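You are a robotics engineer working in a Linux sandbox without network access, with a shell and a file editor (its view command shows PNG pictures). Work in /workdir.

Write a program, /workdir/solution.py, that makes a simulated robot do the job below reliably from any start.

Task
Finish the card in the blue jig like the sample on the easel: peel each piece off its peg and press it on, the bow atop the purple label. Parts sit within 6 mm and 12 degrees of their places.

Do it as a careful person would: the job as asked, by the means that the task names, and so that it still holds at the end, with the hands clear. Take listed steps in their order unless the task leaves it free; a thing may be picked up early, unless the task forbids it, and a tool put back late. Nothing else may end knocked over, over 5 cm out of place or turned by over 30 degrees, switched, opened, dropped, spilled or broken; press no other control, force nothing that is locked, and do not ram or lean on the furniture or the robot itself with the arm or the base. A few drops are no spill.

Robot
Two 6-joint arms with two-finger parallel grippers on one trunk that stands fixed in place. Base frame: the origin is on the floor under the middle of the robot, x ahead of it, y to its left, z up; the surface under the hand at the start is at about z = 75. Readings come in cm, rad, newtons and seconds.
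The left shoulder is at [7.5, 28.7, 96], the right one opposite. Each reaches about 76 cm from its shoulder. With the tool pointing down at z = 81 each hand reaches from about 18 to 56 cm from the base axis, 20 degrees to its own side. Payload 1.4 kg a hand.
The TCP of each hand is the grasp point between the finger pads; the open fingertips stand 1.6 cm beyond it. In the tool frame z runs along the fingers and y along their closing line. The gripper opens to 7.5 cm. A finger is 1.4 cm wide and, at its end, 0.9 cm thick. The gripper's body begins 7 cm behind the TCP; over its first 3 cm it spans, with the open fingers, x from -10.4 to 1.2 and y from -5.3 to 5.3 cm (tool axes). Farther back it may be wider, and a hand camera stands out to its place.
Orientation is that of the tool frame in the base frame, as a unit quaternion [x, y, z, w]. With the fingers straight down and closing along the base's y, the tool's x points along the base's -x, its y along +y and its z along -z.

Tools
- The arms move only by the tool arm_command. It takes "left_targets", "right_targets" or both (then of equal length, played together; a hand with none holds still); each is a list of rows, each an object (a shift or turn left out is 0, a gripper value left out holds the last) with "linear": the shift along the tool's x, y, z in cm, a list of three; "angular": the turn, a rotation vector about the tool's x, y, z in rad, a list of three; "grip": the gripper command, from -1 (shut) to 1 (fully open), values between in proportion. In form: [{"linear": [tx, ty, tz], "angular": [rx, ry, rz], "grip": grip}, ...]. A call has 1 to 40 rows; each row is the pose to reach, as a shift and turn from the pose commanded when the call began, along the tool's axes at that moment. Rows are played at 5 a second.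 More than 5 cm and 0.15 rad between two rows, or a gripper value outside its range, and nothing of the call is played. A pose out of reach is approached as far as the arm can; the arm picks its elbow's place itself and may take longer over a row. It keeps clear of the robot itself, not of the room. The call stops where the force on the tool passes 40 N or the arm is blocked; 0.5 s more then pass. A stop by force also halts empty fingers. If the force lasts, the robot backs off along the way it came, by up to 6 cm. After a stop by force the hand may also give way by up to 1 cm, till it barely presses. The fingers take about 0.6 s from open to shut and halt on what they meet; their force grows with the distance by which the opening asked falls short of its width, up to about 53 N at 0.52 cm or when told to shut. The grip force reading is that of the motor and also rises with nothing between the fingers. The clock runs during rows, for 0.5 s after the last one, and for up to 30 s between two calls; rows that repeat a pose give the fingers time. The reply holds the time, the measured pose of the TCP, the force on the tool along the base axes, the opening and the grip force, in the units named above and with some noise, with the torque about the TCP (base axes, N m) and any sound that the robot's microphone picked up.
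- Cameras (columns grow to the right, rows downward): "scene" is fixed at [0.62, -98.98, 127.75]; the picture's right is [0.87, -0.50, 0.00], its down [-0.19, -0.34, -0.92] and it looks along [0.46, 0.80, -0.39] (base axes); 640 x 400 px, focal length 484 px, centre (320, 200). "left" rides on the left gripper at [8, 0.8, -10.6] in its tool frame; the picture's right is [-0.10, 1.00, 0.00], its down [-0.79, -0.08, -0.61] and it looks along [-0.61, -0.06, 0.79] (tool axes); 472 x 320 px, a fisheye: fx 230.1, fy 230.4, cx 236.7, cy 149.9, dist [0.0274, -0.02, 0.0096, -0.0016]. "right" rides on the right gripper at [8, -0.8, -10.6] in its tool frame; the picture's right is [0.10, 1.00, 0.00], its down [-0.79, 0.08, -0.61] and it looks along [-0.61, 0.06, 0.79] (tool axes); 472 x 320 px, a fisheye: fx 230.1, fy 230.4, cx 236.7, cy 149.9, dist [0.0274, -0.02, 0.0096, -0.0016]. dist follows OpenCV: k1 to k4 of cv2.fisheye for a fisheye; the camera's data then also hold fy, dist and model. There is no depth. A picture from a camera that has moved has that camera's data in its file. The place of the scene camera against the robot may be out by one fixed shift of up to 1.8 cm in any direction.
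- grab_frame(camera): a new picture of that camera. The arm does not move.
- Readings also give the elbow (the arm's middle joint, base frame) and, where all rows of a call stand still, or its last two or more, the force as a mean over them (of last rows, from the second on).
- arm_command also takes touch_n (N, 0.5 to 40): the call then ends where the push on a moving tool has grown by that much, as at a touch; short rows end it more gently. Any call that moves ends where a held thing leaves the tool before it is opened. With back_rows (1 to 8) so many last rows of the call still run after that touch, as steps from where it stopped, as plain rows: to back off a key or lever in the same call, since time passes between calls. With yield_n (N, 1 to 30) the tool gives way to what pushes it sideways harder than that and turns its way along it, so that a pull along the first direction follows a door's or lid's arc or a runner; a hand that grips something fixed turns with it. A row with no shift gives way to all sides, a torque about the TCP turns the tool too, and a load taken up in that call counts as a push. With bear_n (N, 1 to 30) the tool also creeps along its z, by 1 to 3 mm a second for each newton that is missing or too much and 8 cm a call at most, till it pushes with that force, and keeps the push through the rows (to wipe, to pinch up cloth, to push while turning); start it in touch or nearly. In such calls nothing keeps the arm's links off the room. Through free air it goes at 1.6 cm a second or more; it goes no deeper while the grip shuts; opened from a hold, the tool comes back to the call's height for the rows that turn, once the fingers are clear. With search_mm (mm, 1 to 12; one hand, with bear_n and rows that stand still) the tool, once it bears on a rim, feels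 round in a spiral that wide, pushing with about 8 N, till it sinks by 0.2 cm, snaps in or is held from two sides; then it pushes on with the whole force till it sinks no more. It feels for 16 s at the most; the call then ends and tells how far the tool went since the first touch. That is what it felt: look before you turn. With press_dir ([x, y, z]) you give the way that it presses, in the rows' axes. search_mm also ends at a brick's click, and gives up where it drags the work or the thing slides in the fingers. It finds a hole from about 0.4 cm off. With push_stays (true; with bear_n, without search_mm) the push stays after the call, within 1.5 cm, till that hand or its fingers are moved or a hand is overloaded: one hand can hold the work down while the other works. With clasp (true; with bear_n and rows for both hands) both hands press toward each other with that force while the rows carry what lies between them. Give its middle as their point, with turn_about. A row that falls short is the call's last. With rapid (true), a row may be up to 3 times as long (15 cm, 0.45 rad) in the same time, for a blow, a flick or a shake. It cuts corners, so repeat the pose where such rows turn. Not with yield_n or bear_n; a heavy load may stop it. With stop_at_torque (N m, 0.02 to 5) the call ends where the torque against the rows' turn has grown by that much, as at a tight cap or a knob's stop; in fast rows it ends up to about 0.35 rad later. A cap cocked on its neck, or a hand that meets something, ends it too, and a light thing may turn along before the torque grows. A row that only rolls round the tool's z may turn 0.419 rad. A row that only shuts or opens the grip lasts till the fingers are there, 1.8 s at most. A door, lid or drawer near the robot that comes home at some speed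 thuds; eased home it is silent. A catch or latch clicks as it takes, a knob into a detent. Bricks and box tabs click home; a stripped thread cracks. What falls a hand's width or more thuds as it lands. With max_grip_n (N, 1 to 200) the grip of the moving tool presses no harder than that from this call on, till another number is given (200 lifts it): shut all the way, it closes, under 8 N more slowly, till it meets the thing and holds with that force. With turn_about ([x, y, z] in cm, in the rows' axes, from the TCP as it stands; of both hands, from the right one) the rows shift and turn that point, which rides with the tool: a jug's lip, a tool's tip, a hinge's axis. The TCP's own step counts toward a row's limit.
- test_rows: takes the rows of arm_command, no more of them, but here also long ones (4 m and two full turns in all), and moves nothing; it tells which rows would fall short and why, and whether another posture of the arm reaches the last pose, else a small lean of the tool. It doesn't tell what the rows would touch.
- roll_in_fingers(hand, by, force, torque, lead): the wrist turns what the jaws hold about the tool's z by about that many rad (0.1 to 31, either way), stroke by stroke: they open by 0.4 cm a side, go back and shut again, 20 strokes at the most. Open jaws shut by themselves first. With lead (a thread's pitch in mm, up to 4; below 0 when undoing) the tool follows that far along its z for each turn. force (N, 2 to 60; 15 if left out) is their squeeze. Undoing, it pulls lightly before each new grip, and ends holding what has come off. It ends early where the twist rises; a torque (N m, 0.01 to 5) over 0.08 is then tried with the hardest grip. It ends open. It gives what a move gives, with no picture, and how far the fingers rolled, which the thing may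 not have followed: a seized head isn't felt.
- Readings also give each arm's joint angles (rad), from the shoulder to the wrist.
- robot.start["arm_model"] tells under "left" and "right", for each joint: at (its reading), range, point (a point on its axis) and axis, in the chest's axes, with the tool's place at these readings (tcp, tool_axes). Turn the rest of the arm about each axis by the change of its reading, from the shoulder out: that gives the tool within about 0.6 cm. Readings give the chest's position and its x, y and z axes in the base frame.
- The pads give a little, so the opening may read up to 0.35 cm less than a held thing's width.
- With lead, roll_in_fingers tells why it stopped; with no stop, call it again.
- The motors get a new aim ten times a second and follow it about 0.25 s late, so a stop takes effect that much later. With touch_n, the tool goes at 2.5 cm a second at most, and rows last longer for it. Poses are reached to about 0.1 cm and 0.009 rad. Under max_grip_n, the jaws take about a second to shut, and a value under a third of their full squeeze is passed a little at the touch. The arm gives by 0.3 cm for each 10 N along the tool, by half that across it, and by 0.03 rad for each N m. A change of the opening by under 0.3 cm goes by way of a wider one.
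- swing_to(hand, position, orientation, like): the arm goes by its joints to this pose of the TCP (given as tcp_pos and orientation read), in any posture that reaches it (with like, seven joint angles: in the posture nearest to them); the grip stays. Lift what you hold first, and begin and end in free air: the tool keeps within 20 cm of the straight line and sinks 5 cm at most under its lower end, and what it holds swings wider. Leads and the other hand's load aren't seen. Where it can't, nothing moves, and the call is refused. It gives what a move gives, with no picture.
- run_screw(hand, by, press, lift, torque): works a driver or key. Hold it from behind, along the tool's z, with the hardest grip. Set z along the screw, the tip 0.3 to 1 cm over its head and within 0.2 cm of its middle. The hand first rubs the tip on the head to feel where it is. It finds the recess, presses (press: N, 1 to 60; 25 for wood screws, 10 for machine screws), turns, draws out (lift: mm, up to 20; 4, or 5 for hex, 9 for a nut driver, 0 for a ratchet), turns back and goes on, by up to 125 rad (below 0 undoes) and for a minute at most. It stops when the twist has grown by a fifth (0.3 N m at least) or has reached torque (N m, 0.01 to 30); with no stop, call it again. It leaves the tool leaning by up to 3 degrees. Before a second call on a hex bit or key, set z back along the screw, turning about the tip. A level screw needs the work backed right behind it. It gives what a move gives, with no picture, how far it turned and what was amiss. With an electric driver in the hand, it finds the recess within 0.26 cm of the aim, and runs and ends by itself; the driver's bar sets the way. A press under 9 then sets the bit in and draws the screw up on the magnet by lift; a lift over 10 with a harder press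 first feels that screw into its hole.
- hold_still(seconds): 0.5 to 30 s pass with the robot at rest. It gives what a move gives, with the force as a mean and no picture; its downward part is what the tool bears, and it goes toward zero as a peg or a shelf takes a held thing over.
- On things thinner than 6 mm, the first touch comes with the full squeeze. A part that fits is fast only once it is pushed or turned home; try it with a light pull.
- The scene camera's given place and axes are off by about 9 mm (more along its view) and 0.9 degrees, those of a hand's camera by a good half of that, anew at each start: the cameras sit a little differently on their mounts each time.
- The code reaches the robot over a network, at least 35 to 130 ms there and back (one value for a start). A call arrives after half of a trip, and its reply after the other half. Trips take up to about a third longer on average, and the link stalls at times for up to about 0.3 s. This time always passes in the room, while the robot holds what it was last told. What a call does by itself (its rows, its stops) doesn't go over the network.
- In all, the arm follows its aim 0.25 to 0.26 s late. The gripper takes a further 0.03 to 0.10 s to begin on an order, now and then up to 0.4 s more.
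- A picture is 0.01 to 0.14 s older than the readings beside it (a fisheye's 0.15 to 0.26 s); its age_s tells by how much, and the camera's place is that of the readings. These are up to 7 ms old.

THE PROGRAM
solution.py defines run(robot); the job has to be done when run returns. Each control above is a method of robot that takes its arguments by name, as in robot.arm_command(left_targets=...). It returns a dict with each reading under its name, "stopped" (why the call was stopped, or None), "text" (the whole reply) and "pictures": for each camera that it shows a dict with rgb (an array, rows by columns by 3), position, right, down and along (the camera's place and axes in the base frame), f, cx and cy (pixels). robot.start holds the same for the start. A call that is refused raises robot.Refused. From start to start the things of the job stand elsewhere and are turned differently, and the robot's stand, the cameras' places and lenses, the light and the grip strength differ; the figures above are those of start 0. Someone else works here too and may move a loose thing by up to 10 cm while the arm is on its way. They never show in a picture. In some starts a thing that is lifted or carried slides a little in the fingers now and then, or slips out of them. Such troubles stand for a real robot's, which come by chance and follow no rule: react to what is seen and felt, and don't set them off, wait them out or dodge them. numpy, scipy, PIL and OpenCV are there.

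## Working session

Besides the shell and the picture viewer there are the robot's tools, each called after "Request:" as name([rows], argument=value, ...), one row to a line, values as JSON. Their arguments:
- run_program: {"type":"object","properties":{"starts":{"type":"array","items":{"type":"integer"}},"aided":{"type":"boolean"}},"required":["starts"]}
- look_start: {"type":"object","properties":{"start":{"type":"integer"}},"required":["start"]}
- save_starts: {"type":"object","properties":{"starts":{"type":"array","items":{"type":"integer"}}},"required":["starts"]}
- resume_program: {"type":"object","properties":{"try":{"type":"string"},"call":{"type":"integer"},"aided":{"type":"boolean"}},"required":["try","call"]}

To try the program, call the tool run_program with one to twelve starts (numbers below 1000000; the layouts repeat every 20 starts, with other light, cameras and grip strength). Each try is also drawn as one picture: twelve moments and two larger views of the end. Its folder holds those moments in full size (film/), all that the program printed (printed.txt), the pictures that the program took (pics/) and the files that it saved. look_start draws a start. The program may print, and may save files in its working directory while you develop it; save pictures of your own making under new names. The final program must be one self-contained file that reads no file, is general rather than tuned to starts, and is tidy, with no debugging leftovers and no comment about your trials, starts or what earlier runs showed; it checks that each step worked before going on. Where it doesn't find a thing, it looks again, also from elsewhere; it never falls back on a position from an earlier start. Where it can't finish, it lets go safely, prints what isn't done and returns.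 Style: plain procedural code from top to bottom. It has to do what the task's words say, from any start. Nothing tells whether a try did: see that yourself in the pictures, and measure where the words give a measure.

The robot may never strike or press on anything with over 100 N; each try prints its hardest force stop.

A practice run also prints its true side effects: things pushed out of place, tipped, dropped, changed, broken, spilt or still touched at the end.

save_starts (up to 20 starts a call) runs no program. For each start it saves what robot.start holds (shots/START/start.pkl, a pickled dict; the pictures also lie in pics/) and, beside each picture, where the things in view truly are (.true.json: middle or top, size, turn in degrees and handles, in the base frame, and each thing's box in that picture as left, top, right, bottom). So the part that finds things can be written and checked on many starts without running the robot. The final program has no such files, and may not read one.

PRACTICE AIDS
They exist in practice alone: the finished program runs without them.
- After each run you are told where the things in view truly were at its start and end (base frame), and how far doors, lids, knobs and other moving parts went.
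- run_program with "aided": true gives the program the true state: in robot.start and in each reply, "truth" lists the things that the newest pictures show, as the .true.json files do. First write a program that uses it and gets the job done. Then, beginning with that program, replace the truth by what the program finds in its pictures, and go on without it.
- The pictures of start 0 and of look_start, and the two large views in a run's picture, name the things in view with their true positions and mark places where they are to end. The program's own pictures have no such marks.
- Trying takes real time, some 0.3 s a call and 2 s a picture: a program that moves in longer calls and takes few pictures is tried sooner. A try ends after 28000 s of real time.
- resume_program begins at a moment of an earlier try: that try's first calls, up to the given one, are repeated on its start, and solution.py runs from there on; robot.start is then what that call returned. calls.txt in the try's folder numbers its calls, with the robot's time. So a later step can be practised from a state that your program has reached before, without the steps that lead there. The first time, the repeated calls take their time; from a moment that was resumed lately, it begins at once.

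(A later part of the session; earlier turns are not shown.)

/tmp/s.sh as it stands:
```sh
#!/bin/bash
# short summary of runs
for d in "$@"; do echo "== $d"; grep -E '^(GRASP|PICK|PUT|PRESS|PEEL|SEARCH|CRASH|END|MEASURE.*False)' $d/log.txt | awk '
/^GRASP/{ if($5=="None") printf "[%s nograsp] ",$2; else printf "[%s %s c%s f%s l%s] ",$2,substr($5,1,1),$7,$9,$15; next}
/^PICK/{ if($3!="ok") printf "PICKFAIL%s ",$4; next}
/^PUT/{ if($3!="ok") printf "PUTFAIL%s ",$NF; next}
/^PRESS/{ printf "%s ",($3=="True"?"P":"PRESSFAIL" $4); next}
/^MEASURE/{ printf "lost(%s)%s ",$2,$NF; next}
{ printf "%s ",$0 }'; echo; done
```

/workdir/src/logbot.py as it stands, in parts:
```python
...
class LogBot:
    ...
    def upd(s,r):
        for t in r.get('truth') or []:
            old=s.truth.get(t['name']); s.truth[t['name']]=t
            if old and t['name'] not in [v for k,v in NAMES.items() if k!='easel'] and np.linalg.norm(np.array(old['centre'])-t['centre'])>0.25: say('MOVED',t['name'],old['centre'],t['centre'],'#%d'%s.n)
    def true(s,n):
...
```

```bash
cd /workdir; /tmp/s.sh runs/054_*; grep -n "MOVED\|EASEL" runs/054_*/log.txt | cut -c1-200; grep -l "true(.*)" runs/0[45]*/log.txt | while read f; do python - "$f" <<'E'
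import re,sys,numpy as np
P=lambda s:np.array([float(x.lstrip('yt')) for x in s.split()])
bad=[l for l in open(sys.argv[1]) for m in [re.match(r'CHECK (\w+) \w+ \((.*?)\) true\((.*?)\)',l)] if m and np.hypot(*(P(m[2])-P(m[3]))[:2])>0.5]
if bad: print(sys.argv[1],len(bad),bad[0].strip())
E
done
```

```text
== runs/054_start106
SEARCH ['bat', 'banner', 'pumpkin', 'moon', 'label', 'bow'] [bat r c1.7 f1 l0] [bat l c1.3 f1 l0] PEEL True P [banner l c1.1 f1 l0] P [pumpkin r c4.1 f1 l0] P [moon r c0.8 f1 l0] P [label r c0.8 f1 l0] P [bow r c1.2 f1 l9] P P P P END calls 428 t 828.2 real 614 
== runs/054_start107
SEARCH ['bat', 'banner', 'pumpkin', 'moon', 'label', 'bow'] [bat l c0.6 f1 l0] P [banner l c10.1 f0 l-9] PICKFAIL#97 [banner l c1.3 f1 l0] P lost(pumpkin)#153 [pumpkin l c5.1 f1 l-9] P [moon l c1.5 f1 l0] PEEL True P [label l c2.2 f1 l0] P [bow r c7.4 f0 l-9] [bow l c0.3 f1 l0] P P P P END calls 439 t 869.9 real 643 
== runs/054_start108
SEARCH ['bat', 'banner', 'pumpkin', 'moon', 'label', 'bow'] [bat l c1.8 f1 l0] P [banner l c11.3 f0 l28] [banner l c0.8 f1 l0] P [pumpkin r c12.0 f0 l-3] [pumpkin l c2.0 f1 l0] P [moon l c5.4 f1 l19] P [label l c2.3 f1 l9] P [bow l c8.4 f0 l10] [bow l c0.7 f1 l0] PUTFAIL#414 [bow l c0.7 f1 l0] P P P P END calls 515 t 1024.7 real 756 
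runs/054_start106/log.txt:11:EASEL (-19.00 -3.25 0.00 y-2 t0) true(-19.0 -2.9 7.5 y-3 t0)
runs/054_start106/log.txt:62:MOVED sample easel [28.6, 25.0, 82.5] [27.3, 25.5, 82.5] #51
runs/054_start106/log.txt:67:MOVED sample easel [27.3, 25.5, 82.5] [27.0, 25.5, 82.5] #54
runs/054_start106/log.txt:75:MOVED sample easel [26.9, 25.6, 82.4] [25.5, 25.9, 82.5] #60
runs/054_start106/log.txt:162:MOVED craft button [71.5, -7.5, 75.1] [73.2, -9.5, 75.1] #132
runs/054_start106/log.txt:165:MOVED craft button [73.2, -9.5, 75.1] [71.5, -7.5, 75.1] #133
runs/054_start106/log.txt:166:MOVED craft button [71.5, -7.5, 75.1] [73.2, -9.5, 75.1] #133
runs/054_start106/log.txt:168:MOVED craft button [73.2, -9.5, 75.1] [71.5, -7.5, 75.1] #135
runs/054_start106/log.txt:169:MOVED craft button [71.5, -7.5, 75.1] [73.2, -9.5, 75.1] #135
runs/054_start106/log.txt:172:MOVED craft button [73.2, -9.5, 75.1] [71.5, -7.5, 75.1] #136
runs/054_start106/log.txt:173:MOVED craft button [71.5, -7.5, 75.1] [73.2, -9.5, 75.1] #136
runs/054_start106/log.txt:176:MOVED craft button [73.2, -9.5, 75.1] [71.5, -7.5, 75.1] #137
runs/054_start106/log.txt:177:MOVED craft button [71.5, -7.5, 75.1] [73.2, -9.5, 75.1] #137
runs/054_start106/log.txt:179:MOVED craft button [73.2, -9.5, 75.1] [71.5, -7.5, 75.1] #138
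runs/054_start106/log.txt:180:MOVED craft button [71.5, -7.5, 75.1] [73.2, -9.5, 75.1] #138
runs/054_start106/log.txt:183:MOVED craft button [73.2, -9.5, 75.1] [71.5, -7.5, 75.1] #139
runs/054_start106/log.txt:184:MOVED craft button [71.5, -7.5, 75.1] [73.2, -9.5, 75.1] #139
runs/054_start106/log.txt:186:MOVED craft button [73.2, -9.5, 75.1] [71.5, -7.5, 75.1] #140
runs/054_start106/log.txt:187:MOVED craft button [71.5, -7.5, 75.1] [73.2, -9.5, 75.1] #140
runs/054_start106/log.txt:189:MOVED craft button [73.2, -9.5, 75.1] [71.5, -7.5, 75.1] #141
runs/054_start106/log.txt:190:MOVED craft button [71.5, -7.5, 75.1] [73.2, -9.5, 75.1] #141
runs/054_start106/log.txt:192:MOVED craft button [73.2, -9.5, 75.1] [71.5, -7.5, 75.1] #142
runs/054_start106/log.txt:193:MOVED craft button [71.5, -7.5, 75.1] [73.2, -9.5, 75.1] #142
runs/054_start106/log.txt:195:MOVED craft button [73.2, -9.5, 75.1] [71.5, -7.5, 75.1] #143
runs/054_start106/log.txt:282:MOVED craft button [71.5, -7.5, 75.1] [73.2, -9.5, 75.1] #213
runs/054_start106/log.txt:396:MOVED craft button [73.2, -9.5, 75.1] [71.5, -7.5, 75.1] #305
runs/054_start106/log.txt:397:MOVED craft button [71.5, -7.5, 75.1] [74.5, -6.8, 75.1] #305
runs/054_start106/log.txt:401:MOVED craft button [74.5, -6.8, 75.1] [71.5, -7.5, 75.1] #306
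runs/054_start106/log.txt:402:MOVED craft button [71.5, -7.5, 75.1] [74.5, -6.8, 75.1] #306
runs/054_start106/log.txt:404:MOVED craft button [74.5, -6.8, 75.1] [71.5, -7.5, 75.1] #308
runs/054_start106/log.txt:405:MOVED craft button [71.5, -7.5, 75.1] [74.5, -6.8, 75.1] #308
runs/054_start106/log.txt:409:MOVED craft button [74.5, -6.8, 75.1] [71.5, -7.5, 75.1] #309
runs/054_start106/log.txt:410:MOVED craft button [71.5, -7.5, 75.1] [74.5, -6.8, 75.1] #309
runs/054_start106/log.txt:412:MOVED craft button [74.5, -6.8, 75.1] [71.5, -7.5, 75.1] #310
runs/054_start106/log.txt:413:MOVED craft button [71.5, -7.5, 75.1] [74.5, -6.8, 75.1] #310
runs/054_start106/log.txt:415:MOVED craft button [74.5, -6.8, 75.1] [71.5, -7.5, 75.1] #311
runs/054_start106/log.txt:416:MOVED craft button [71.5, -7.5, 75.1] [74.5, -6.8, 75.1] #311
runs/054_start106/log.txt:418:MOVED craft button [74.5, -6.8, 75.1] [71.5, -7.5, 75.1] #312
runs/054_start106/log.txt:419:MOVED craft button [71.5, -7.5, 75.1] [74.5, -6.8, 75.1] #312
runs/054_start106/log.txt:421:MOVED craft button [74.5, -6.8, 75.1] [71.5, -7.5, 75.1] #313
runs/054_start106/log.txt:422:MOVED craft button [71.5, -7.5, 75.1] [74.5, -6.8, 75.1] #313
runs/054_start106/log.txt:424:MOVED craft button [74.5, -6.8, 75.1] [71.5, -7.5, 75.1] #314
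runs/054_start106/log.txt:425:MOVED craft button [71.5, -7.5, 75.1] [74.5, -6.8, 75.1] #314
runs/054_start106/log.txt:428:MOVED craft button [74.5, -6.8, 75.1] [71.5, -7.5, 75.1] #315
runs/054_start106/log.txt:429:MOVED craft button [71.5, -7.5, 75.1] [74.5, -6.8, 75.1] #315
runs/054_start106/log.txt:431:MOVED craft button [74.5, -6.8, 75.1] [71.5, -7.5, 75.1] #316
runs/054_start106/log.txt:432:MOVED craft button [71.5, -7.5, 75.1] [74.5, -6.8, 75.1] #316
runs/054_start106/log.txt:435:MOVED craft button [74.5, -6.8, 75.1] [71.5, -7.5, 75.1] #317
runs/054_start106/log.txt:436:MOVED craft button [71.5, -7.5, 75.1] [74.5, -6.8, 75.1] #317
runs/054_start106/log.txt:438:MOVED craft button [74.5, -6.8, 75.1] [71.5, -7.5, 75.1] #318
runs/054_start106/log.txt:439:MOVED craft button [71.5, -7.5, 75.1] [74.5, -6.8, 75.1] #318
runs/054_start106/log.txt:441:MOVED craft button [74.5, -6.8, 75.1] [71.5, -7.5, 75.1] #319
runs/054_start107/log.txt:11:EASEL (-15.50 0.50 0.00 y-6 t0) true(-15.7 0.6 7.5 y-2 t0)
runs/054_start107/log.txt:13:MOVED craft button [71.5, 7.5, 75.1] [73.2, 5.5, 75.1] #20
runs/054_start107/log.txt:15:MOVED craft button [73.2, 5.5, 75.1] [71.5, 7.5, 75.1] #22
runs/054_start107/log.txt:16:MOVED craft button [71.5, 7.5, 75.1] [73.2, 5.5, 75.1] #22
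runs/054_start107/log.txt:34:MOVED craft button [73.2, 5.5, 75.1] [71.5, 7.5, 75.1] #29
runs/054_start107/log.txt:181:MOVED craft button [71.5, 7.5, 75.1] [73.2, 5.5, 75.1] #148
runs/054_start107/log.txt:183:MOVED craft button [73.2, 5.5, 75.1] [71.5, 7.5, 75.1] #150
runs/054_start107/log.txt:199:MOVED craft button [71.5, 7.5, 75.1] [73.2, 5.5, 75.1] #164
runs/054_start107/log.txt:201:MOVED craft button [73.2, 5.5, 75.1] [71.5, 7.5, 75.1] #166
runs/054_start107/log.txt:202:MOVED craft button [71.5, 7.5, 75.1] [73.2, 5.5, 75.1] #166
runs/054_start107/log.txt:205:MOVED craft button [73.2, 5.5, 75.1] [71.5, 7.5, 75.1] #167
runs/054_start107/log.txt:206:MOVED craft button [71.5, 7.5, 75.1] [73.2, 5.5, 75.1] #167
runs/054_start107/log.txt:208:MOVED craft button [73.2, 5.5, 75.1] [71.5, 7.5, 75.1] #168
runs/054_start107/log.txt:209:MOVED craft button [71.5, 7.5, 75.1] [73.2, 5.5, 75.1] #168
runs/054_start107/log.txt:211:MOVED craft button [73.2, 5.5, 75.1] [71.5, 7.5, 75.1] #169
runs/054_start107/log.txt:212:MOVED craft button [71.5, 7.5, 75.1] [73.2, 5.5, 75.1] #169
runs/054_start107/log.txt:215:MOVED craft button [73.2, 5.5, 75.1] [71.5, 7.5, 75.1] #170
runs/054_start107/log.txt:216:MOVED craft button [71.5, 7.5, 75.1] [73.2, 5.5, 75.1] #170
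runs/054_start107/log.txt:218:MOVED craft button [73.2, 5.5, 75.1] [71.5, 7.5, 75.1] #171
runs/054_start107/log.txt:219:MOVED craft button [71.5, 7.5, 75.1] [73.2, 5.5, 75.1] #171
runs/054_start107/log.txt:222:MOVED craft button [73.2, 5.5, 75.1] [71.5, 7.5, 75.1] #172
runs/054_start107/log.txt:223:MOVED craft button [71.5, 7.5, 75.1] [73.2, 5.5, 75.1] #172
runs/054_start107/log.txt:225:MOVED craft button [73.2, 5.5, 75.1] [71.5, 7.5, 75.1] #173
runs/054_start107/log.txt:226:MOVED craft button [71.5, 7.5, 75.1] [73.2, 5.5, 75.1] #173
runs/054_start107/log.txt:228:MOVED craft button [73.2, 5.5, 75.1] [71.5, 7.5, 75.1] #174
runs/054_start107/log.txt:229:MOVED craft button [71.5, 7.5, 75.1] [73.2, 5.5, 75.1] #174
runs/054_start107/log.txt:231:MOVED craft button [73.2, 5.5, 75.1] [71.5, 7.5, 75.1] #175
runs/054_start107/log.txt:232:MOVED craft button [71.5, 7.5, 75.1] [73.2, 5.5, 75.1] #175
runs/054_start107/log.txt:234:MOVED craft button [73.2, 5.5, 75.1] [71.5, 7.5, 75.1] #177
runs/054_start107/log.txt:235:MOVED craft button [71.5, 7.5, 75.1] [73.2, 5.5, 75.1] #177
runs/054_start107/log.txt:256:MOVED craft button [73.2, 5.5, 75.1] [71.5, 7.5, 75.1] #189
runs/054_start107/log.txt:275:MOVED craft button [71.5, 7.5, 75.1] [73.2, 5.5, 75.1] #206
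runs/054_start107/log.txt:277:MOVED craft button [73.2, 5.5, 75.1] [71.5, 7.5, 75.1] #208
runs/054_start107/log.txt:284:MOVED craft button [71.5, 7.5, 75.1] [73.2, 5.5, 75.1] #212
runs/054_start107/log.txt:286:MOVED craft button [73.2, 5.5, 75.1] [71.5, 7.5, 75.1] #213
runs/054_start107/log.txt:287:MOVED craft button [71.5, 7.5, 75.1] [73.2, 5.5, 75.1] #213
runs/054_start107/log.txt:289:MOVED craft button [73.2, 5.5, 75.1] [71.5, 7.5, 75.1] #215
runs/054_start107/log.txt:290:MOVED craft button [71.5, 7.5, 75.1] [73.2, 5.5, 75.1] #215
runs/054_start107/log.txt:293:MOVED craft button [73.2, 5.5, 75.1] [71.5, 7.5, 75.1] #216
runs/054_start107/log.txt:294:MOVED craft button [71.5, 7.5, 75.1] [73.2, 5.5, 75.1] #216
runs/054_start107/log.txt:296:MOVED craft button [73.2, 5.5, 75.1] [71.5, 7.5, 75.1] #218
runs/054_start107/log.txt:297:MOVED craft button [71.5, 7.5, 75.1] [73.2, 5.5, 75.1] #218
runs/054_start107/log.txt:300:MOVED craft button [73.2, 5.5, 75.1] [71.5, 7.5, 75.1] #219
runs/054_start107/log.txt:301:MOVED craft button [71.5, 7.5, 75.1] [73.2, 5.5, 75.1] #219
runs/054_start107/log.txt:303:MOVED craft button [73.2, 5.5, 75.1] [71.5, 7.5, 75.1] #220
runs/054_start107/log.txt:304:MOVED craft button [71.5, 7.5, 75.1] [73.2, 5.5, 75.1] #220
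runs/054_start107/log.txt:307:MOVED craft button [73.2, 5.5, 75.1] [71.5, 7.5, 75.1] #221
runs/054_start107/log.txt:308:MOVED craft button [71.5, 7.5, 75.1] [73.2, 5.5, 75.1] #221
runs/054_start107/log.txt:311:MOVED craft button [73.2, 5.5, 75.1] [71.5, 7.5, 75.1] #222
runs/054_start107/log.txt:312:MOVED craft button [71.5, 7.5, 75.1] [73.2, 5.5, 75.1] #222
runs/054_start107/log.txt:314:MOVED craft button [73.2, 5.5, 75.1] [71.5, 7.5, 75.1] #224
runs/054_start107/log.txt:315:MOVED craft button [71.5, 7.5, 75.1] [73.2, 5.5, 75.1] #224
runs/054_start107/log.txt:318:MOVED craft button [73.2, 5.5, 75.1] [71.5, 7.5, 75.1] #225
runs/054_start107/log.txt:319:MOVED craft button [71.5, 7.5, 75.1] [73.2, 5.5, 75.1] #225
runs/054_start107/log.txt:321:MOVED craft button [73.2, 5.5, 75.1] [71.5, 7.5, 75.1] #226
runs/054_start107/log.txt:322:MOVED craft button [71.5, 7.5, 75.1] [73.2, 5.5, 75.1] #226
runs/054_start107/log.txt:324:MOVED craft button [73.2, 5.5, 75.1] [71.5, 7.5, 75.1] #227
runs/054_start107/log.txt:325:MOVED craft button [71.5, 7.5, 75.1] [73.2, 5.5, 75.1] #227
runs/054_start107/log.txt:327:MOVED craft button [73.2, 5.5, 75.1] [71.5, 7.5, 75.1] #228
runs/054_start107/log.txt:328:MOVED craft button [71.5, 7.5, 75.1] [73.2, 5.5, 75.1] #228
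runs/054_start107/log.txt:330:MOVED craft button [73.2, 5.5, 75.1] [71.5, 7.5, 75.1] #230
runs/054_start107/log.txt:331:MOVED craft button [71.5, 7.5, 75.1] [73.2, 5.5, 75.1] #230
runs/054_start107/log.txt:335:MOVED craft button [73.2, 5.5, 75.1] [71.5, 7.5, 75.1] #231
runs/054_start107/log.txt:336:MOVED craft button [71.5, 7.5, 75.1] [73.2, 5.5, 75.1] #231
runs/054_start107/log.txt:338:MOVED craft button [73.2, 5.5, 75.1] [71.5, 7.5, 75.1] #233
runs/054_start107/log.txt:339:MOVED craft button [71.5, 7.5, 75.1] [73.2, 5.5, 75.1] #233
runs/054_start107/log.txt:345:MOVED craft button [73.2, 5.5, 75.1] [71.5, 7.5, 75.1] #234
runs/054_start107/log.txt:346:MOVED craft button [71.5, 7.5, 75.1] [73.2, 5.5, 75.1] #234
runs/054_start107/log.txt:348:MOVED craft button [73.2, 5.5, 75.1] [71.5, 7.5, 75.1] #236
runs/054_start107/log.txt:349:MOVED craft button [71.5, 7.5, 75.1] [73.2, 5.5, 75.1] #236
runs/054_start107/log.txt:353:MOVED craft button [73.2, 5.5, 75.1] [71.5, 7.5, 75.1] #237
runs/054_start107/log.txt:354:MOVED craft button [71.5, 7.5, 75.1] [73.2, 5.5, 75.1] #237
runs/054_start107/log.txt:356:MOVED craft button [73.2, 5.5, 75.1] [71.5, 7.5, 75.1] #239
runs/054_start107/log.txt:357:MOVED craft button [71.5, 7.5, 75.1] [73.2, 5.5, 75.1] #239
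runs/054_start107/log.txt:361:MOVED craft button [73.2, 5.5, 75.1] [71.5, 7.5, 75.1] #240
runs/054_start107/log.txt:362:MOVED craft button [71.5, 7.5, 75.1] [73.2, 5.5, 75.1] #240
runs/054_start107/log.txt:364:MOVED craft button [73.2, 5.5, 75.1] [71.5, 7.5, 75.1] #241
runs/054_start107/log.txt:365:MOVED craft button [71.5, 7.5, 75.1] [73.2, 5.5, 75.1] #241
runs/054_start107/log.txt:368:MOVED craft button [73.2, 5.5, 75.1] [71.5, 7.5, 75.1] #242
runs/054_start107/log.txt:369:MOVED craft button [71.5, 7.5, 75.1] [73.2, 5.5, 75.1] #242
runs/054_start107/log.txt:372:MOVED craft button [73.2, 5.5, 75.1] [71.5, 7.5, 75.1] #243
runs/054_start107/log.txt:375:MOVED craft button [71.5, 7.5, 75.1] [73.2, 5.5, 75.1] #245
runs/054_start107/log.txt:376:MOVED craft button [73.2, 5.5, 75.1] [74.5, 8.2, 75.1] #245
runs/054_start107/log.txt:378:MOVED craft button [74.5, 8.2, 75.1] [71.5, 7.5, 75.1] #247
runs/054_start107/log.txt:379:MOVED craft button [71.5, 7.5, 75.1] [73.2, 5.5, 75.1] #247
runs/054_start107/log.txt:380:MOVED craft button [73.2, 5.5, 75.1] [74.5, 8.2, 75.1] #247
runs/054_start107/log.txt:384:MOVED craft button [74.5, 8.2, 75.1] [71.5, 7.5, 75.1] #248
runs/054_start107/log.txt:385:MOVED craft button [71.5, 7.5, 75.1] [73.2, 5.5, 75.1] #248
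runs/054_start107/log.txt:387:MOVED craft button [73.2, 5.5, 75.1] [71.5, 7.5, 75.1] #250
runs/054_start107/log.txt:388:MOVED craft button [71.5, 7.5, 75.1] [73.2, 5.5, 75.1] #250
runs/054_start107/log.txt:391:MOVED craft button [73.2, 5.5, 75.1] [71.5, 7.5, 75.1] #251
runs/054_start107/log.txt:452:MOVED craft button [71.5, 7.5, 75.1] [73.2, 5.5, 75.1] #300
runs/054_start107/log.txt:454:MOVED craft button [73.2, 5.5, 75.1] [71.5, 7.5, 75.1] #302
runs/054_start107/log.txt:455:MOVED craft button [71.5, 7.5, 75.1] [73.2, 5.5, 75.1] #302
runs/054_start107/log.txt:459:MOVED craft button [73.2, 5.5, 75.1] [71.5, 7.5, 75.1] #303
runs/054_start107/log.txt:544:MOVED craft button [71.5, 7.5, 75.1] [73.2, 5.5, 75.1] #368
runs/054_start107/log.txt:546:MOVED craft button [73.2, 5.5, 75.1] [71.5, 7.5, 75.1] #370
runs/054_start107/log.txt:547:MOVED craft button [71.5, 7.5, 75.1] [73.2, 5.5, 75.1] #370
runs/054_start107/log.txt:551:MOVED craft button [73.2, 5.5, 75.1] [71.5, 7.5, 75.1] #371
runs/054_start107/log.txt:552:MOVED craft button [71.5, 7.5, 75.1] [73.2, 5.5, 75.1] #371
runs/054_start107/log.txt:554:MOVED craft button [73.2, 5.5, 75.1] [71.5, 7.5, 75.1] #373
runs/054_start107/log.txt:555:MOVED craft button [71.5, 7.5, 75.1] [73.2, 5.5, 75.1] #373
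runs/054_start107/log.txt:559:MOVED craft button [73.2, 5.5, 75.1] [71.5, 7.5, 75.1] #374
< truncated lines 162-244 >
...OVED craft button [88.2, 5.5, 75.1] [86.5, 7.5, 75.1] #88
runs/054_start108/log.txt:140:MOVED craft button [86.5, 7.5, 75.1] [88.2, 5.5, 75.1] #88
runs/054_start108/log.txt:143:MOVED craft button [88.2, 5.5, 75.1] [86.5, 7.5, 75.1] #89
runs/054_start108/log.txt:144:MOVED craft button [86.5, 7.5, 75.1] [88.2, 5.5, 75.1] #89
runs/054_start108/log.txt:146:MOVED craft button [88.2, 5.5, 75.1] [86.5, 7.5, 75.1] #91
runs/054_start108/log.txt:147:MOVED craft button [86.5, 7.5, 75.1] [88.2, 5.5, 75.1] #91
runs/054_start108/log.txt:150:MOVED craft button [88.2, 5.5, 75.1] [86.5, 7.5, 75.1] #92
runs/054_start108/log.txt:151:MOVED craft button [86.5, 7.5, 75.1] [88.2, 5.5, 75.1] #92
runs/054_start108/log.txt:153:MOVED craft button [88.2, 5.5, 75.1] [86.5, 7.5, 75.1] #93
runs/054_start108/log.txt:154:MOVED craft button [86.5, 7.5, 75.1] [88.2, 5.5, 75.1] #93
runs/054_start108/log.txt:157:MOVED craft button [88.2, 5.5, 75.1] [86.5, 7.5, 75.1] #94
runs/054_start108/log.txt:158:MOVED craft button [86.5, 7.5, 75.1] [88.2, 5.5, 75.1] #94
runs/054_start108/log.txt:160:MOVED craft button [88.2, 5.5, 75.1] [86.5, 7.5, 75.1] #95
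runs/054_start108/log.txt:161:MOVED craft button [86.5, 7.5, 75.1] [88.2, 5.5, 75.1] #95
runs/054_start108/log.txt:164:MOVED craft button [88.2, 5.5, 75.1] [86.5, 7.5, 75.1] #96
runs/054_start108/log.txt:165:MOVED craft button [86.5, 7.5, 75.1] [88.2, 5.5, 75.1] #96
runs/054_start108/log.txt:167:MOVED craft button [88.2, 5.5, 75.1] [86.5, 7.5, 75.1] #97
runs/054_start108/log.txt:168:MOVED craft button [86.5, 7.5, 75.1] [88.2, 5.5, 75.1] #97
runs/054_start108/log.txt:170:MOVED craft button [88.2, 5.5, 75.1] [86.5, 7.5, 75.1] #98
runs/054_start108/log.txt:171:MOVED craft button [86.5, 7.5, 75.1] [88.2, 5.5, 75.1] #98
runs/054_start108/log.txt:173:MOVED craft button [88.2, 5.5, 75.1] [86.5, 7.5, 75.1] #100
runs/054_start108/log.txt:174:MOVED craft button [86.5, 7.5, 75.1] [88.2, 5.5, 75.1] #100
runs/054_start108/log.txt:196:MOVED craft button [88.2, 5.5, 75.1] [86.5, 7.5, 75.1] #113
runs/054_start108/log.txt:397:MOVED craft button [86.5, 7.5, 75.1] [88.2, 5.5, 75.1] #276
runs/054_start108/log.txt:399:MOVED craft button [88.2, 5.5, 75.1] [86.5, 7.5, 75.1] #278
runs/054_start108/log.txt:400:MOVED craft button [86.5, 7.5, 75.1] [88.2, 5.5, 75.1] #278
runs/054_start108/log.txt:404:MOVED craft button [88.2, 5.5, 75.1] [86.5, 7.5, 75.1] #279
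runs/054_start108/log.txt:405:MOVED craft button [86.5, 7.5, 75.1] [88.2, 5.5, 75.1] #279
runs/054_start108/log.txt:407:MOVED craft button [88.2, 5.5, 75.1] [86.5, 7.5, 75.1] #281
runs/054_start108/log.txt:408:MOVED craft button [86.5, 7.5, 75.1] [88.2, 5.5, 75.1] #281
runs/054_start108/log.txt:412:MOVED craft button [88.2, 5.5, 75.1] [86.5, 7.5, 75.1] #282
runs/054_start108/log.txt:413:MOVED craft button [86.5, 7.5, 75.1] [88.2, 5.5, 75.1] #282
runs/054_start108/log.txt:415:MOVED craft button [88.2, 5.5, 75.1] [86.5, 7.5, 75.1] #283
runs/054_start108/log.txt:416:MOVED craft button [86.5, 7.5, 75.1] [88.2, 5.5, 75.1] #283
runs/054_start108/log.txt:418:MOVED craft button [88.2, 5.5, 75.1] [86.5, 7.5, 75.1] #284
runs/054_start108/log.txt:419:MOVED craft button [86.5, 7.5, 75.1] [88.2, 5.5, 75.1] #284
runs/054_start108/log.txt:421:MOVED craft button [88.2, 5.5, 75.1] [86.5, 7.5, 75.1] #285
runs/054_start108/log.txt:422:MOVED craft button [86.5, 7.5, 75.1] [88.2, 5.5, 75.1] #285
runs/054_start108/log.txt:424:MOVED craft button [88.2, 5.5, 75.1] [86.5, 7.5, 75.1] #286
runs/054_start108/log.txt:425:MOVED craft button [86.5, 7.5, 75.1] [88.2, 5.5, 75.1] #286
runs/054_start108/log.txt:428:MOVED craft button [88.2, 5.5, 75.1] [86.5, 7.5, 75.1] #287
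runs/054_start108/log.txt:429:MOVED craft button [86.5, 7.5, 75.1] [88.2, 5.5, 75.1] #287
runs/054_start108/log.txt:432:MOVED craft button [88.2, 5.5, 75.1] [86.5, 7.5, 75.1] #288
runs/054_start108/log.txt:433:MOVED craft button [86.5, 7.5, 75.1] [88.2, 5.5, 75.1] #288
runs/054_start108/log.txt:435:MOVED craft button [88.2, 5.5, 75.1] [86.5, 7.5, 75.1] #289
runs/054_start108/log.txt:436:MOVED craft button [86.5, 7.5, 75.1] [88.2, 5.5, 75.1] #289
runs/054_start108/log.txt:438:MOVED craft button [88.2, 5.5, 75.1] [86.5, 7.5, 75.1] #290
runs/054_start108/log.txt:439:MOVED craft button [86.5, 7.5, 75.1] [88.2, 5.5, 75.1] #290
runs/054_start108/log.txt:441:MOVED craft button [88.2, 5.5, 75.1] [86.5, 7.5, 75.1] #292
runs/054_start108/log.txt:442:MOVED craft button [86.5, 7.5, 75.1] [88.2, 5.5, 75.1] #292
runs/054_start108/log.txt:446:MOVED craft button [88.2, 5.5, 75.1] [86.5, 7.5, 75.1] #293
runs/054_start108/log.txt:450:MOVED craft button [86.5, 7.5, 75.1] [88.2, 5.5, 75.1] #296
runs/054_start108/log.txt:452:MOVED craft button [88.2, 5.5, 75.1] [86.5, 7.5, 75.1] #298
runs/054_start108/log.txt:453:MOVED craft button [86.5, 7.5, 75.1] [88.2, 5.5, 75.1] #298
runs/054_start108/log.txt:455:MOVED craft button [88.2, 5.5, 75.1] [86.5, 7.5, 75.1] #299
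runs/054_start108/log.txt:456:MOVED craft button [86.5, 7.5, 75.1] [88.2, 5.5, 75.1] #299
runs/054_start108/log.txt:458:MOVED craft button [88.2, 5.5, 75.1] [86.5, 7.5, 75.1] #300
runs/054_start108/log.txt:459:MOVED craft button [86.5, 7.5, 75.1] [88.2, 5.5, 75.1] #300
runs/054_start108/log.txt:461:MOVED craft button [88.2, 5.5, 75.1] [86.5, 7.5, 75.1] #301
runs/054_start108/log.txt:462:MOVED craft button [86.5, 7.5, 75.1] [88.2, 5.5, 75.1] #301
runs/054_start108/log.txt:464:MOVED craft button [88.2, 5.5, 75.1] [86.5, 7.5, 75.1] #302
runs/054_start108/log.txt:465:MOVED craft button [86.5, 7.5, 75.1] [88.2, 5.5, 75.1] #302
runs/054_start108/log.txt:467:MOVED craft button [88.2, 5.5, 75.1] [86.5, 7.5, 75.1] #303
runs/054_start108/log.txt:468:MOVED craft button [86.5, 7.5, 75.1] [88.2, 5.5, 75.1] #303
runs/054_start108/log.txt:469:MOVED craft button [88.2, 5.5, 75.1] [89.5, 8.2, 75.1] #303
runs/054_start108/log.txt:471:MOVED craft button [89.5, 8.2, 75.1] [86.5, 7.5, 75.1] #304
runs/054_start108/log.txt:472:MOVED craft button [86.5, 7.5, 75.1] [88.2, 5.5, 75.1] #304
runs/054_start108/log.txt:473:MOVED craft button [88.2, 5.5, 75.1] [89.5, 8.2, 75.1] #304
runs/054_start108/log.txt:476:MOVED craft button [89.5, 8.2, 75.1] [86.5, 7.5, 75.1] #305
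runs/054_start108/log.txt:477:MOVED craft button [86.5, 7.5, 75.1] [88.2, 5.5, 75.1] #305
runs/054_start108/log.txt:478:MOVED craft button [88.2, 5.5, 75.1] [89.5, 8.2, 75.1] #305
runs/054_start108/log.txt:480:MOVED craft button [89.5, 8.2, 75.1] [86.5, 7.5, 75.1] #306
runs/054_start108/log.txt:481:MOVED craft button [86.5, 7.5, 75.1] [88.2, 5.5, 75.1] #306
runs/054_start108/log.txt:483:MOVED craft button [88.2, 5.5, 75.1] [86.5, 7.5, 75.1] #307
runs/054_start108/log.txt:484:MOVED craft button [86.5, 7.5, 75.1] [88.2, 5.5, 75.1] #307
runs/054_start108/log.txt:515:MOVED craft button [88.2, 5.5, 75.1] [86.5, 7.5, 75.1] #330
runs/054_start108/log.txt:516:MOVED craft button [86.5, 7.5, 75.1] [88.2, 5.5, 75.1] #330
runs/054_start108/log.txt:518:MOVED craft button [88.2, 5.5, 75.1] [86.5, 7.5, 75.1] #332
runs/054_start108/log.txt:519:MOVED craft button [86.5, 7.5, 75.1] [88.2, 5.5, 75.1] #332
runs/054_start108/log.txt:523:MOVED craft button [88.2, 5.5, 75.1] [86.5, 7.5, 75.1] #333
runs/054_start108/log.txt:524:MOVED craft button [86.5, 7.5, 75.1] [88.2, 5.5, 75.1] #333
runs/054_start108/log.txt:526:MOVED craft button [88.2, 5.5, 75.1] [86.5, 7.5, 75.1] #335
runs/054_start108/log.txt:527:MOVED craft button [86.5, 7.5, 75.1] [88.2, 5.5, 75.1] #335
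runs/054_start108/log.txt:531:MOVED craft button [88.2, 5.5, 75.1] [86.5, 7.5, 75.1] #336
runs/054_start108/log.txt:532:MOVED craft button [86.5, 7.5, 75.1] [88.2, 5.5, 75.1] #336
runs/054_start108/log.txt:534:MOVED craft button [88.2, 5.5, 75.1] [86.5, 7.5, 75.1] #337
runs/054_start108/log.txt:535:MOVED craft button [86.5, 7.5, 75.1] [88.2, 5.5, 75.1] #337
runs/054_start108/log.txt:538:MOVED craft button [88.2, 5.5, 75.1] [86.5, 7.5, 75.1] #338
runs/054_start108/log.txt:539:MOVED craft button [86.5, 7.5, 75.1] [88.2, 5.5, 75.1] #338
runs/054_start108/log.txt:542:MOVED craft button [88.2, 5.5, 75.1] [86.5, 7.5, 75.1] #339
runs/054_start108/log.txt:543:MOVED craft button [86.5, 7.5, 75.1] [88.2, 5.5, 75.1] #339
runs/054_start108/log.txt:545:MOVED craft button [88.2, 5.5, 75.1] [86.5, 7.5, 75.1] #340
runs/054_start108/log.txt:546:MOVED craft button [86.5, 7.5, 75.1] [88.2, 5.5, 75.1] #340
runs/054_start108/log.txt:548:MOVED craft button [88.2, 5.5, 75.1] [86.5, 7.5, 75.1] #341
runs/054_start108/log.txt:549:MOVED craft button [86.5, 7.5, 75.1] [88.2, 5.5, 75.1] #341
runs/054_start108/log.txt:550:MOVED craft button [88.2, 5.5, 75.1] [89.5, 8.2, 75.1] #341
runs/054_start108/log.txt:552:MOVED craft button [89.5, 8.2, 75.1] [86.5, 7.5, 75.1] #343
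runs/054_start108/log.txt:553:MOVED craft button [86.5, 7.5, 75.1] [88.2, 5.5, 75.1] #343
runs/054_start108/log.txt:554:MOVED craft button [88.2, 5.5, 75.1] [89.5, 8.2, 75.1] #343
runs/054_start108/log.txt:558:MOVED craft button [89.5, 8.2, 75.1] [86.5, 7.5, 75.1] #344
runs/054_start108/log.txt:562:MOVED craft button [86.5, 7.5, 75.1] [88.2, 5.5, 75.1] #347
runs/054_start108/log.txt:564:MOVED craft button [88.2, 5.5, 75.1] [86.5, 7.5, 75.1] #349
runs/054_start108/log.txt:565:MOVED craft button [86.5, 7.5, 75.1] [88.2, 5.5, 75.1] #349
runs/054_start108/log.txt:567:MOVED craft button [88.2, 5.5, 75.1] [86.5, 7.5, 75.1] #350
runs/054_start108/log.txt:568:MOVED craft button [86.5, 7.5, 75.1] [88.2, 5.5, 75.1] #350
runs/054_start108/log.txt:570:MOVED craft button [88.2, 5.5, 75.1] [86.5, 7.5, 75.1] #351
runs/054_start108/log.txt:571:MOVED craft button [86.5, 7.5, 75.1] [88.2, 5.5, 75.1] #351
runs/054_start108/log.txt:573:MOVED craft button [88.2, 5.5, 75.1] [86.5, 7.5, 75.1] #352
runs/054_start108/log.txt:574:MOVED craft button [86.5, 7.5, 75.1] [88.2, 5.5, 75.1] #352
runs/054_start108/log.txt:576:MOVED craft button [88.2, 5.5, 75.1] [86.5, 7.5, 75.1] #353
runs/054_start108/log.txt:577:MOVED craft button [86.5, 7.5, 75.1] [88.2, 5.5, 75.1] #353
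runs/054_start108/log.txt:579:MOVED craft button [88.2, 5.5, 75.1] [86.5, 7.5, 75.1] #354
runs/054_start108/log.txt:580:MOVED craft button [86.5, 7.5, 75.1] [88.2, 5.5, 75.1] #354
runs/054_start108/log.txt:582:MOVED craft button [88.2, 5.5, 75.1] [86.5, 7.5, 75.1] #355
runs/054_start108/log.txt:583:MOVED craft button [86.5, 7.5, 75.1] [88.2, 5.5, 75.1] #355
runs/054_start108/log.txt:586:MOVED craft button [88.2, 5.5, 75.1] [86.5, 7.5, 75.1] #356
runs/054_start108/log.txt:587:MOVED craft button [86.5, 7.5, 75.1] [88.2, 5.5, 75.1] #356
runs/054_start108/log.txt:589:MOVED craft button [88.2, 5.5, 75.1] [86.5, 7.5, 75.1] #357
runs/054_start108/log.txt:590:MOVED craft button [86.5, 7.5, 75.1] [88.2, 5.5, 75.1] #357
runs/054_start108/log.txt:592:MOVED craft button [88.2, 5.5, 75.1] [86.5, 7.5, 75.1] #358
runs/054_start108/log.txt:593:MOVED craft button [86.5, 7.5, 75.1] [88.2, 5.5, 75.1] #358
runs/054_start108/log.txt:596:MOVED craft button [88.2, 5.5, 75.1] [86.5, 7.5, 75.1] #359
runs/054_start108/log.txt:702:MOVED craft button [86.5, 7.5, 75.1] [88.2, 5.5, 75.1] #439
runs/054_start108/log.txt:704:MOVED craft button [88.2, 5.5, 75.1] [86.5, 7.5, 75.1] #441
runs/054_start108/log.txt:705:MOVED craft button [86.5, 7.5, 75.1] [88.2, 5.5, 75.1] #441
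runs/054_start108/log.txt:709:MOVED craft button [88.2, 5.5, 75.1] [86.5, 7.5, 75.1] #442
runs/054_start108/log.txt:710:MOVED craft button [86.5, 7.5, 75.1] [88.2, 5.5, 75.1] #442
runs/054_start108/log.txt:711:MOVED craft button [88.2, 5.5, 75.1] [89.5, 8.2, 75.1] #442
runs/054_start108/log.txt:713:MOVED craft button [89.5, 8.2, 75.1] [86.5, 7.5, 75.1] #444
runs/054_start108/log.txt:714:MOVED craft button [86.5, 7.5, 75.1] [88.2, 5.5, 75.1] #444
runs/054_start108/log.txt:715:MOVED craft button [88.2, 5.5, 75.1] [89.5, 8.2, 75.1] #444
runs/054_start108/log.txt:719:MOVED craft button [89.5, 8.2, 75.1] [86.5, 7.5, 75.1] #445
runs/054_start108/log.txt:720:MOVED craft button [86.5, 7.5, 75.1] [88.2, 5.5, 75.1] #445
runs/054_start108/log.txt:722:MOVED craft button [88.2, 5.5, 75.1] [86.5, 7.5, 75.1] #446
runs/054_start108/log.txt:723:MOVED craft button [86.5, 7.5, 75.1] [88.2, 5.5, 75.1] #446
runs/054_start108/log.txt:726:MOVED craft button [88.2, 5.5, 75.1] [86.5, 7.5, 75.1] #447
runs/054_start108/log.txt:727:MOVED craft button [86.5, 7.5, 75.1] [88.2, 5.5, 75.1] #447
runs/054_start108/log.txt:730:MOVED craft button [88.2, 5.5, 75.1] [86.5, 7.5, 75.1] #448
runs/054_start108/log.txt:731:MOVED craft button [86.5, 7.5, 75.1] [88.2, 5.5, 75.1] #448
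runs/054_start108/log.txt:733:MOVED craft button [88.2, 5.5, 75.1] [86.5, 7.5, 75.1] #449
runs/054_start108/log.txt:734:MOVED craft button [86.5, 7.5, 75.1] [88.2, 5.5, 75.1] #449
runs/054_start108/log.txt:736:MOVED craft button [88.2, 5.5, 75.1] [86.5, 7.5, 75.1] #450
runs/054_start108/log.txt:737:MOVED craft button [86.5, 7.5, 75.1] [88.2, 5.5, 75.1] #450
runs/054_start108/log.txt:739:MOVED craft button [88.2, 5.5, 75.1] [86.5, 7.5, 75.1] #452
runs/054_start108/log.txt:740:MOVED craft button [86.5, 7.5, 75.1] [88.2, 5.5, 75.1] #452
runs/054_start108/log.txt:744:MOVED craft button [88.2, 5.5, 75.1] [86.5, 7.5, 75.1] #453
runs/054_start108/log.txt:745:MOVED craft button [86.5, 7.5, 75.1] [88.2, 5.5, 75.1] #453
runs/054_start108/log.txt:747:MOVED craft button [88.2, 5.5, 75.1] [86.5, 7.5, 75.1] #455
runs/054_start108/log.txt:750:MOVED craft button [86.5, 7.5, 75.1] [88.2, 5.5, 75.1] #456
runs/054_start108/log.txt:752:MOVED craft button [88.2, 5.5, 75.1] [86.5, 7.5, 75.1] #458
runs/054_start108/log.txt:753:MOVED craft button [86.5, 7.5, 75.1] [88.2, 5.5, 75.1] #458
runs/054_start108/log.txt:755:MOVED craft button [88.2, 5.5, 75.1] [86.5, 7.5, 75.1] #459
runs/054_start108/log.txt:756:MOVED craft button [86.5, 7.5, 75.1] [88.2, 5.5, 75.1] #459
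runs/054_start108/log.txt:758:MOVED craft button [88.2, 5.5, 75.1] [86.5, 7.5, 75.1] #460
runs/054_start108/log.txt:759:MOVED craft button [86.5, 7.5, 75.1] [88.2, 5.5, 75.1] #460
runs/054_start108/log.txt:761:MOVED craft button [88.2, 5.5, 75.1] [86.5, 7.5, 75.1] #461
runs/054_start108/log.txt:762:MOVED craft button [86.5, 7.5, 75.1] [88.2, 5.5, 75.1] #461
runs/054_start108/log.txt:764:MOVED craft button [88.2, 5.5, 75.1] [86.5, 7.5, 75.1] #462
runs/054_start108/log.txt:765:MOVED craft button [86.5, 7.5, 75.1] [88.2, 5.5, 75.1] #462
runs/054_start108/log.txt:768:MOVED craft button [88.2, 5.5, 75.1] [86.5, 7.5, 75.1] #463
runs/054_start108/log.txt:769:MOVED craft button [86.5, 7.5, 75.1] [88.2, 5.5, 75.1] #463
runs/054_start108/log.txt:771:MOVED craft button [88.2, 5.5, 75.1] [86.5, 7.5, 75.1] #464
runs/054_start108/log.txt:772:MOVED craft button [86.5, 7.5, 75.1] [88.2, 5.5, 75.1] #464
runs/054_start108/log.txt:774:MOVED craft button [88.2, 5.5, 75.1] [86.5, 7.5, 75.1] #465
runs/054_start108/log.txt:775:MOVED craft button [86.5, 7.5, 75.1] [88.2, 5.5, 75.1] #465
runs/054_start108/log.txt:778:MOVED craft button [88.2, 5.5, 75.1] [86.5, 7.5, 75.1] #466
runs/041_start39/log.txt 30 CHECK bat True (1.55 -1.82 1.20 y-1 t0) true(6.0 -4.7 1.2 y-1 t0)
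```

```bash
cd /workdir; sed -i "s/if old and t\['name'\] not in/if old and 'button' not in t['name'] and t['name'] not in/" src/logbot.py; sed -i '/MOVED craft button/d' runs/054_*/log.txt; sed -n 6,82p runs/054_start106/log.txt | cut -c1-170 | grep -v "^   fit"; ls runs/054_start106/pics | sed -n 1,60p | tr '\n' ' '
```

```text
    #13 r n8 [ 8.9  -8.2  -1.35] -> (44.11 0.96 22.47 y-89 t0) F [ 0  0 -1] gap 7.5 0.1  
    #14 l n6 [-3.74 -3.42  2.59] -> (-15.18 4.21 18.80 y-120 t0) F [-5  2 -2] gap 7.48 0.0  
   look #16 l agree 533/265 (-15.02 4.30 18.82 y-120 t0) rest [-0.08 -0.07 -0.06  0.06 -0.14  0.11]
    #17 l n7 [ 6.46 -1.52  0.29] -> (-17.10 -1.93 18.48 y-120 t0) F [ 3 -1  1] gap 7.48 0.1  
   look #19 l agree 453/238 (-17.18 -1.80 18.46 y-120 t0) rest [-0.07  0.11 -0.01  0.11 -0.02  0.03]
EASEL (-19.00 -3.25 0.00 y-2 t0) true(-19.0 -2.9 7.5 y-3 t0)
SEARCH ['bat', 'banner', 'pumpkin', 'moon', 'label', 'bow']
    #20 l n10 [ 6.36 13.42 -3.69] -> (-31.97 -0.06 22.68 y-89 t0) F [-4  0 -2] gap 7.48 0.0  
    #21 r n15 [-9.62 24.46 11.62] -> (19.20 10.65 11.38 y-90 t0) F [-6 -2 -1] gap 7.5 0.1  
   look #23 r agree 309/138 (19.33 10.72 11.43 y-90 t0) rest [-0.07 -0.02  0.02  0.03 -0.06  0.06]
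    #24 r n10 [ 10.3  -13.29   1.23] -> (32.31 -0.47 10.20 y-90 t20) F [ 4  0 -1] gap 7.5 0.2  
   look #26 r agree 510/232 (32.30 -0.27 10.03 y-90 t20) rest [ 0.19 -0.13 -0.07  0.07 -0.01 -0.06]
  found bat (7.64 -9.99 0.78 y-62 t14) true(7.7 -9.9 0.7 y-62 t12)
  found banner (11.90 4.15 1.00 y-82 t0) true(11.9 4.2 0.8 y-81 t0)
  found pumpkin (34.14 -3.62 0.73 y78 t8) true(34.1 -3.6 0.6 y77 t8)
  found moon (12.40 13.59 0.40 y-0 t0) true(12.4 13.6 0.2 y172 t0)
  found label (30.99 11.93 0.40 y-156 t0) true(31.0 11.9 0.2 y-156 t0)
  found bow (21.90 -0.60 0.88 y26 t0) true(21.9 -0.7 1.0 y24 t0)
    #27 r n14 [ 3.28 24.94  7.43] -> (7.03 -5.24 4.53 y-90 t20) F [-4 -2  1] gap 7.5 0.1  
   look #29 r agree 409/192 (7.18 -5.08 4.26 y-90 t19) rest [-0.28 -0.33  0.17  0.09 -0.09 -0.18]
    #30 r n13 [ 4.22  0.8  -0.09] -> (5.86 -8.24 6.03 y-61 t9) F [2 4 0] gap 7.5 0.0  
   look #32 r agree 390/194 (6.27 -8.16 5.96 y-61 t9) rest [-0.63  0.07 -0.1   0.06 -0.19 -0.06]
MEASURE bat try 1 True (7.70 -9.94 0.81 y-62 t12) true(7.7 -9.9 0.7 y-62 t12) miss 9.85 63 #32
GRASP bat ready True right cost 1.7 final 1 fall 0.36 w 2.8/4.1 lean 0 (7.70 -9.85 0.23 y-63 t4)
    #33 r n5 [ 2.28 -0.45  2.21] -> (7.79 -9.66 3.41 y-62 t4) F [-3 -4  1] gap 7.5 0.1  
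    #34 r n2 [] max_g=200 -> (7.89 -9.74 3.36 y-62 t4) F [1 1 0] gap 4.09 0.1  
   look #36 r agree 160/97 (7.87 -10.17 3.35 y-62 t4) rest [-0.52 -0.4   0.01 -0.22 -0.12 -0.06]
    #37 r n4 [-0.4   0.06  1.61] -> (7.77 -9.85 1.86 y-63 t4) F [ 0 -1  1] gap 4.09 0.2  
   look #39 r agree 131/86 (7.74 -9.92 1.86 y-62 t4) rest [-0.55 -0.29  0.24 -0.21 -0.06 -0.05]
    #40 r n3 [-0.1   0.03  0.83] -> (7.63 -9.79 0.98 y-63 t4) F [-4 -4  2] gap 4.09 0.1  
  hover (7.70 -9.85 0.23 y-63 t4) (7.70 -9.94 0.81 y-62 t12) true(7.7 -9.9 0.7 y-62 t12)
    #41 r n6 [ 0.06 -0.01  0.85] -> (7.70 -9.83 0.27 y-63 t4) F [0 0 2] gap 4.08 0.0  
    #42 r n2 [0.01 0.01 0.14] -> (7.73 -9.85 0.21 y-63 t4) F [-1 -3  7] gap 4.08 0.0  
  touch -0.02
    #43 r n2 [ 0.   -0.01 -0.22] -> (7.71 -9.92 0.28 y-63 t4) F [ 0 -1  2] gap 4.11 0.0  
    #44 r n2 [] max_g=7.5 -> (7.57 -10.02 0.25 y-63 t4) F [ 0 -1  2] gap 2.74 8.6  
    #45 r n7 [ 0.06 -0.07 -2.2 ] -> (7.61 -10.04 2.32 y-63 t4) F [ 0 -1 -3] gap 2.74 8.6  
   look #47 r agree 144/98 (7.63 -9.90 2.33 y-63 t4) rest [-0.3  -0.11 -0.21 -0.05 -0.06 -0.03]
  held (-0.01 -0.19 -0.54 y-0 t12) -> (0.11 0.15 -0.52 y-8 t12) gap 2.74 at (7.52 -10.07 2.84 y-54 t12) true(7.8 -10.0 2.7 y-62 t12)
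PICK bat ok #47
  put to (2.04 -1.89 1.20 y0 t0) fall 0.33
    #48 r n13 [-9.9   1.55 -0.83] -> (2.14 -1.64 3.16 y-9 t12) F [-3 -6  1] gap 2.74 8.5  
   look #50 r agree 257/112 (1.97 -1.05 2.93 y-9 t13) rest [-0.73 -0.34 -0.32  0.28  0.05 -0.22]
  held (0.11 0.15 -0.52 y-8 t12) -> (0.39 -0.01 -0.46 y-1 t12) gap 2.74 at (2.24 -1.09 3.46 y-8 t1) true(2.4 -1.1 3.5 y-8 t5)
MOVED sample easel [28.6, 25.0, 82.5] [27.3, 25.5, 82.5] #51
    #51 r n4 [-0.25  0.88  0.94] -> (1.33 -1.37 2.05 y-1 t11) F [3 4 2] gap 2.74 8.3  ['the right forearm leant on something, up to 7 N']
   look #53 r agree 250/103 (1.31 -1.32 2.08 y-1 t11) rest [-0.58 -0.4  -0.29  0.19  0.04 -0.17]
  held (0.39 -0.01 -0.46 y-1 t12) -> (0.39 -0.02 -0.46 y-1 t12) gap 2.74 at (1.60 -1.31 2.60 y-1 t2) true(1.7 -1.4 2.7 y-1 t5)
MOVED sample easel [27.3, 25.5, 82.5] [27.0, 25.5, 82.5] #54
    #54 r n3 [0.34 0.56 0.62] -> (1.20 -1.56 1.67 y-1 t11) F [ 0 -5  7] gap 2.74 8.7  ['the right forearm leant on something, up to 10 N']
    #55 r n2 [0.49 0.32 0.28] -> (1.33 -1.68 1.64 y-1 t11) F [ 2 -2  9] gap 2.74 8.3  ['the right forearm leant on something, up to 13 N']
    #56 r n2 [0.38 0.2  0.23] -> (1.37 -1.79 1.61 y-0 t12) F [ 4  0 10] gap 2.74 8.4  ['the right forearm leant on something, up to 15 N']
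    #57 r n2 [0.34 0.1  0.19] -> (1.54 -1.77 1.63 y-1 t12) F [ 2 -2 12] gap 2.74 8.5  ['the right forearm leant on something, up to 15 N']
    #58 r n2 [0.18 0.13 0.18] -> (1.69 -1.72 1.35 y-0 t12) F [ 3 -1 11] gap 2.74 8.7  ['the right forearm leant on something, up to 16 N']
    #59 r n3 [-0.    0.18  0.34] -> (1.72 -1.76 1.03 y-1 t12) F [ 4 -3 12] gap 2.74 8.9  ['the right forearm leant on something, up to 17 N']
  touch -0.08
MOVED sample easel [26.9, 25.6, 82.4] [25.5, 25.9, 82.5] #60
    #60 r n2 [ 0.08  0.01 -0.36] -> (3.67 -3.31 1.17 y1 t18) F [ 0 -2  3] gap 2.74 8.9  ['the right forearm leant on something, up to 16 N']
    #61 r n2 [ 0.03  0.01 -0.1 ] -> (3.90 -3.44 1.16 y1 t18) F [-5 -9  1] gap 2.74 8.8  
    #62 r n2 [] max_g=200 -> (3.97 -3.34 1.26 y1 t18) F [0 0 0] gap 3.56 0.1  
PUT bat ok (4.19 -3.29 1.49 y1 t6) #62
    #63 r n7 [ 0.97  0.24 -3.04] -> (3.98 -3.41 4.22 y0 t18) F [-1 -1 -1] gap 3.56 0.1  
    #64 r n2 [] max_g=200 -> (4.00 -3.38 4.23 y0 t18) F [-1 -1 -1] gap 7.45 0.0  
    #65 r n7 [-1.96  0.8  -3.03] -> (0.98 -3.98 6.58 y-0 t0) F [ 3  5 -1] gap 7.45 0.0  
000_left.json 000_left.png 000_right.json 000_right.png 000_scene.json 000_scene.png 003_left.json 003_left.png 007_left.json 007_left.png 010_right.json 010_right.png 014_right.json 014_right.png 019_left.json 019_left.png 023_left.json 023_left.png 028_right.json 028_right.png 032_right.json 032_right.png 036_right.json 036_right.png 040_right.json 040_right.png 045_right.json 045_right.png 049_right.json 049_right.png 058_right.json 058_right.png 062_right.json 062_right.png 065_right.json 065_right.png 082_right.json 082_right.png 086_right.json 086_right.png 092_left.json 092_left.png 096_left.json 096_left.png 103_left.json 103_left.png 109_left.json 109_left.png 113_left.json 113_left.png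 116_left.json 116_left.png 119_left.json 119_left.png 129_left.json 129_left.png 132_left.json 132_left.png 136_left.json 136_left.png 
```

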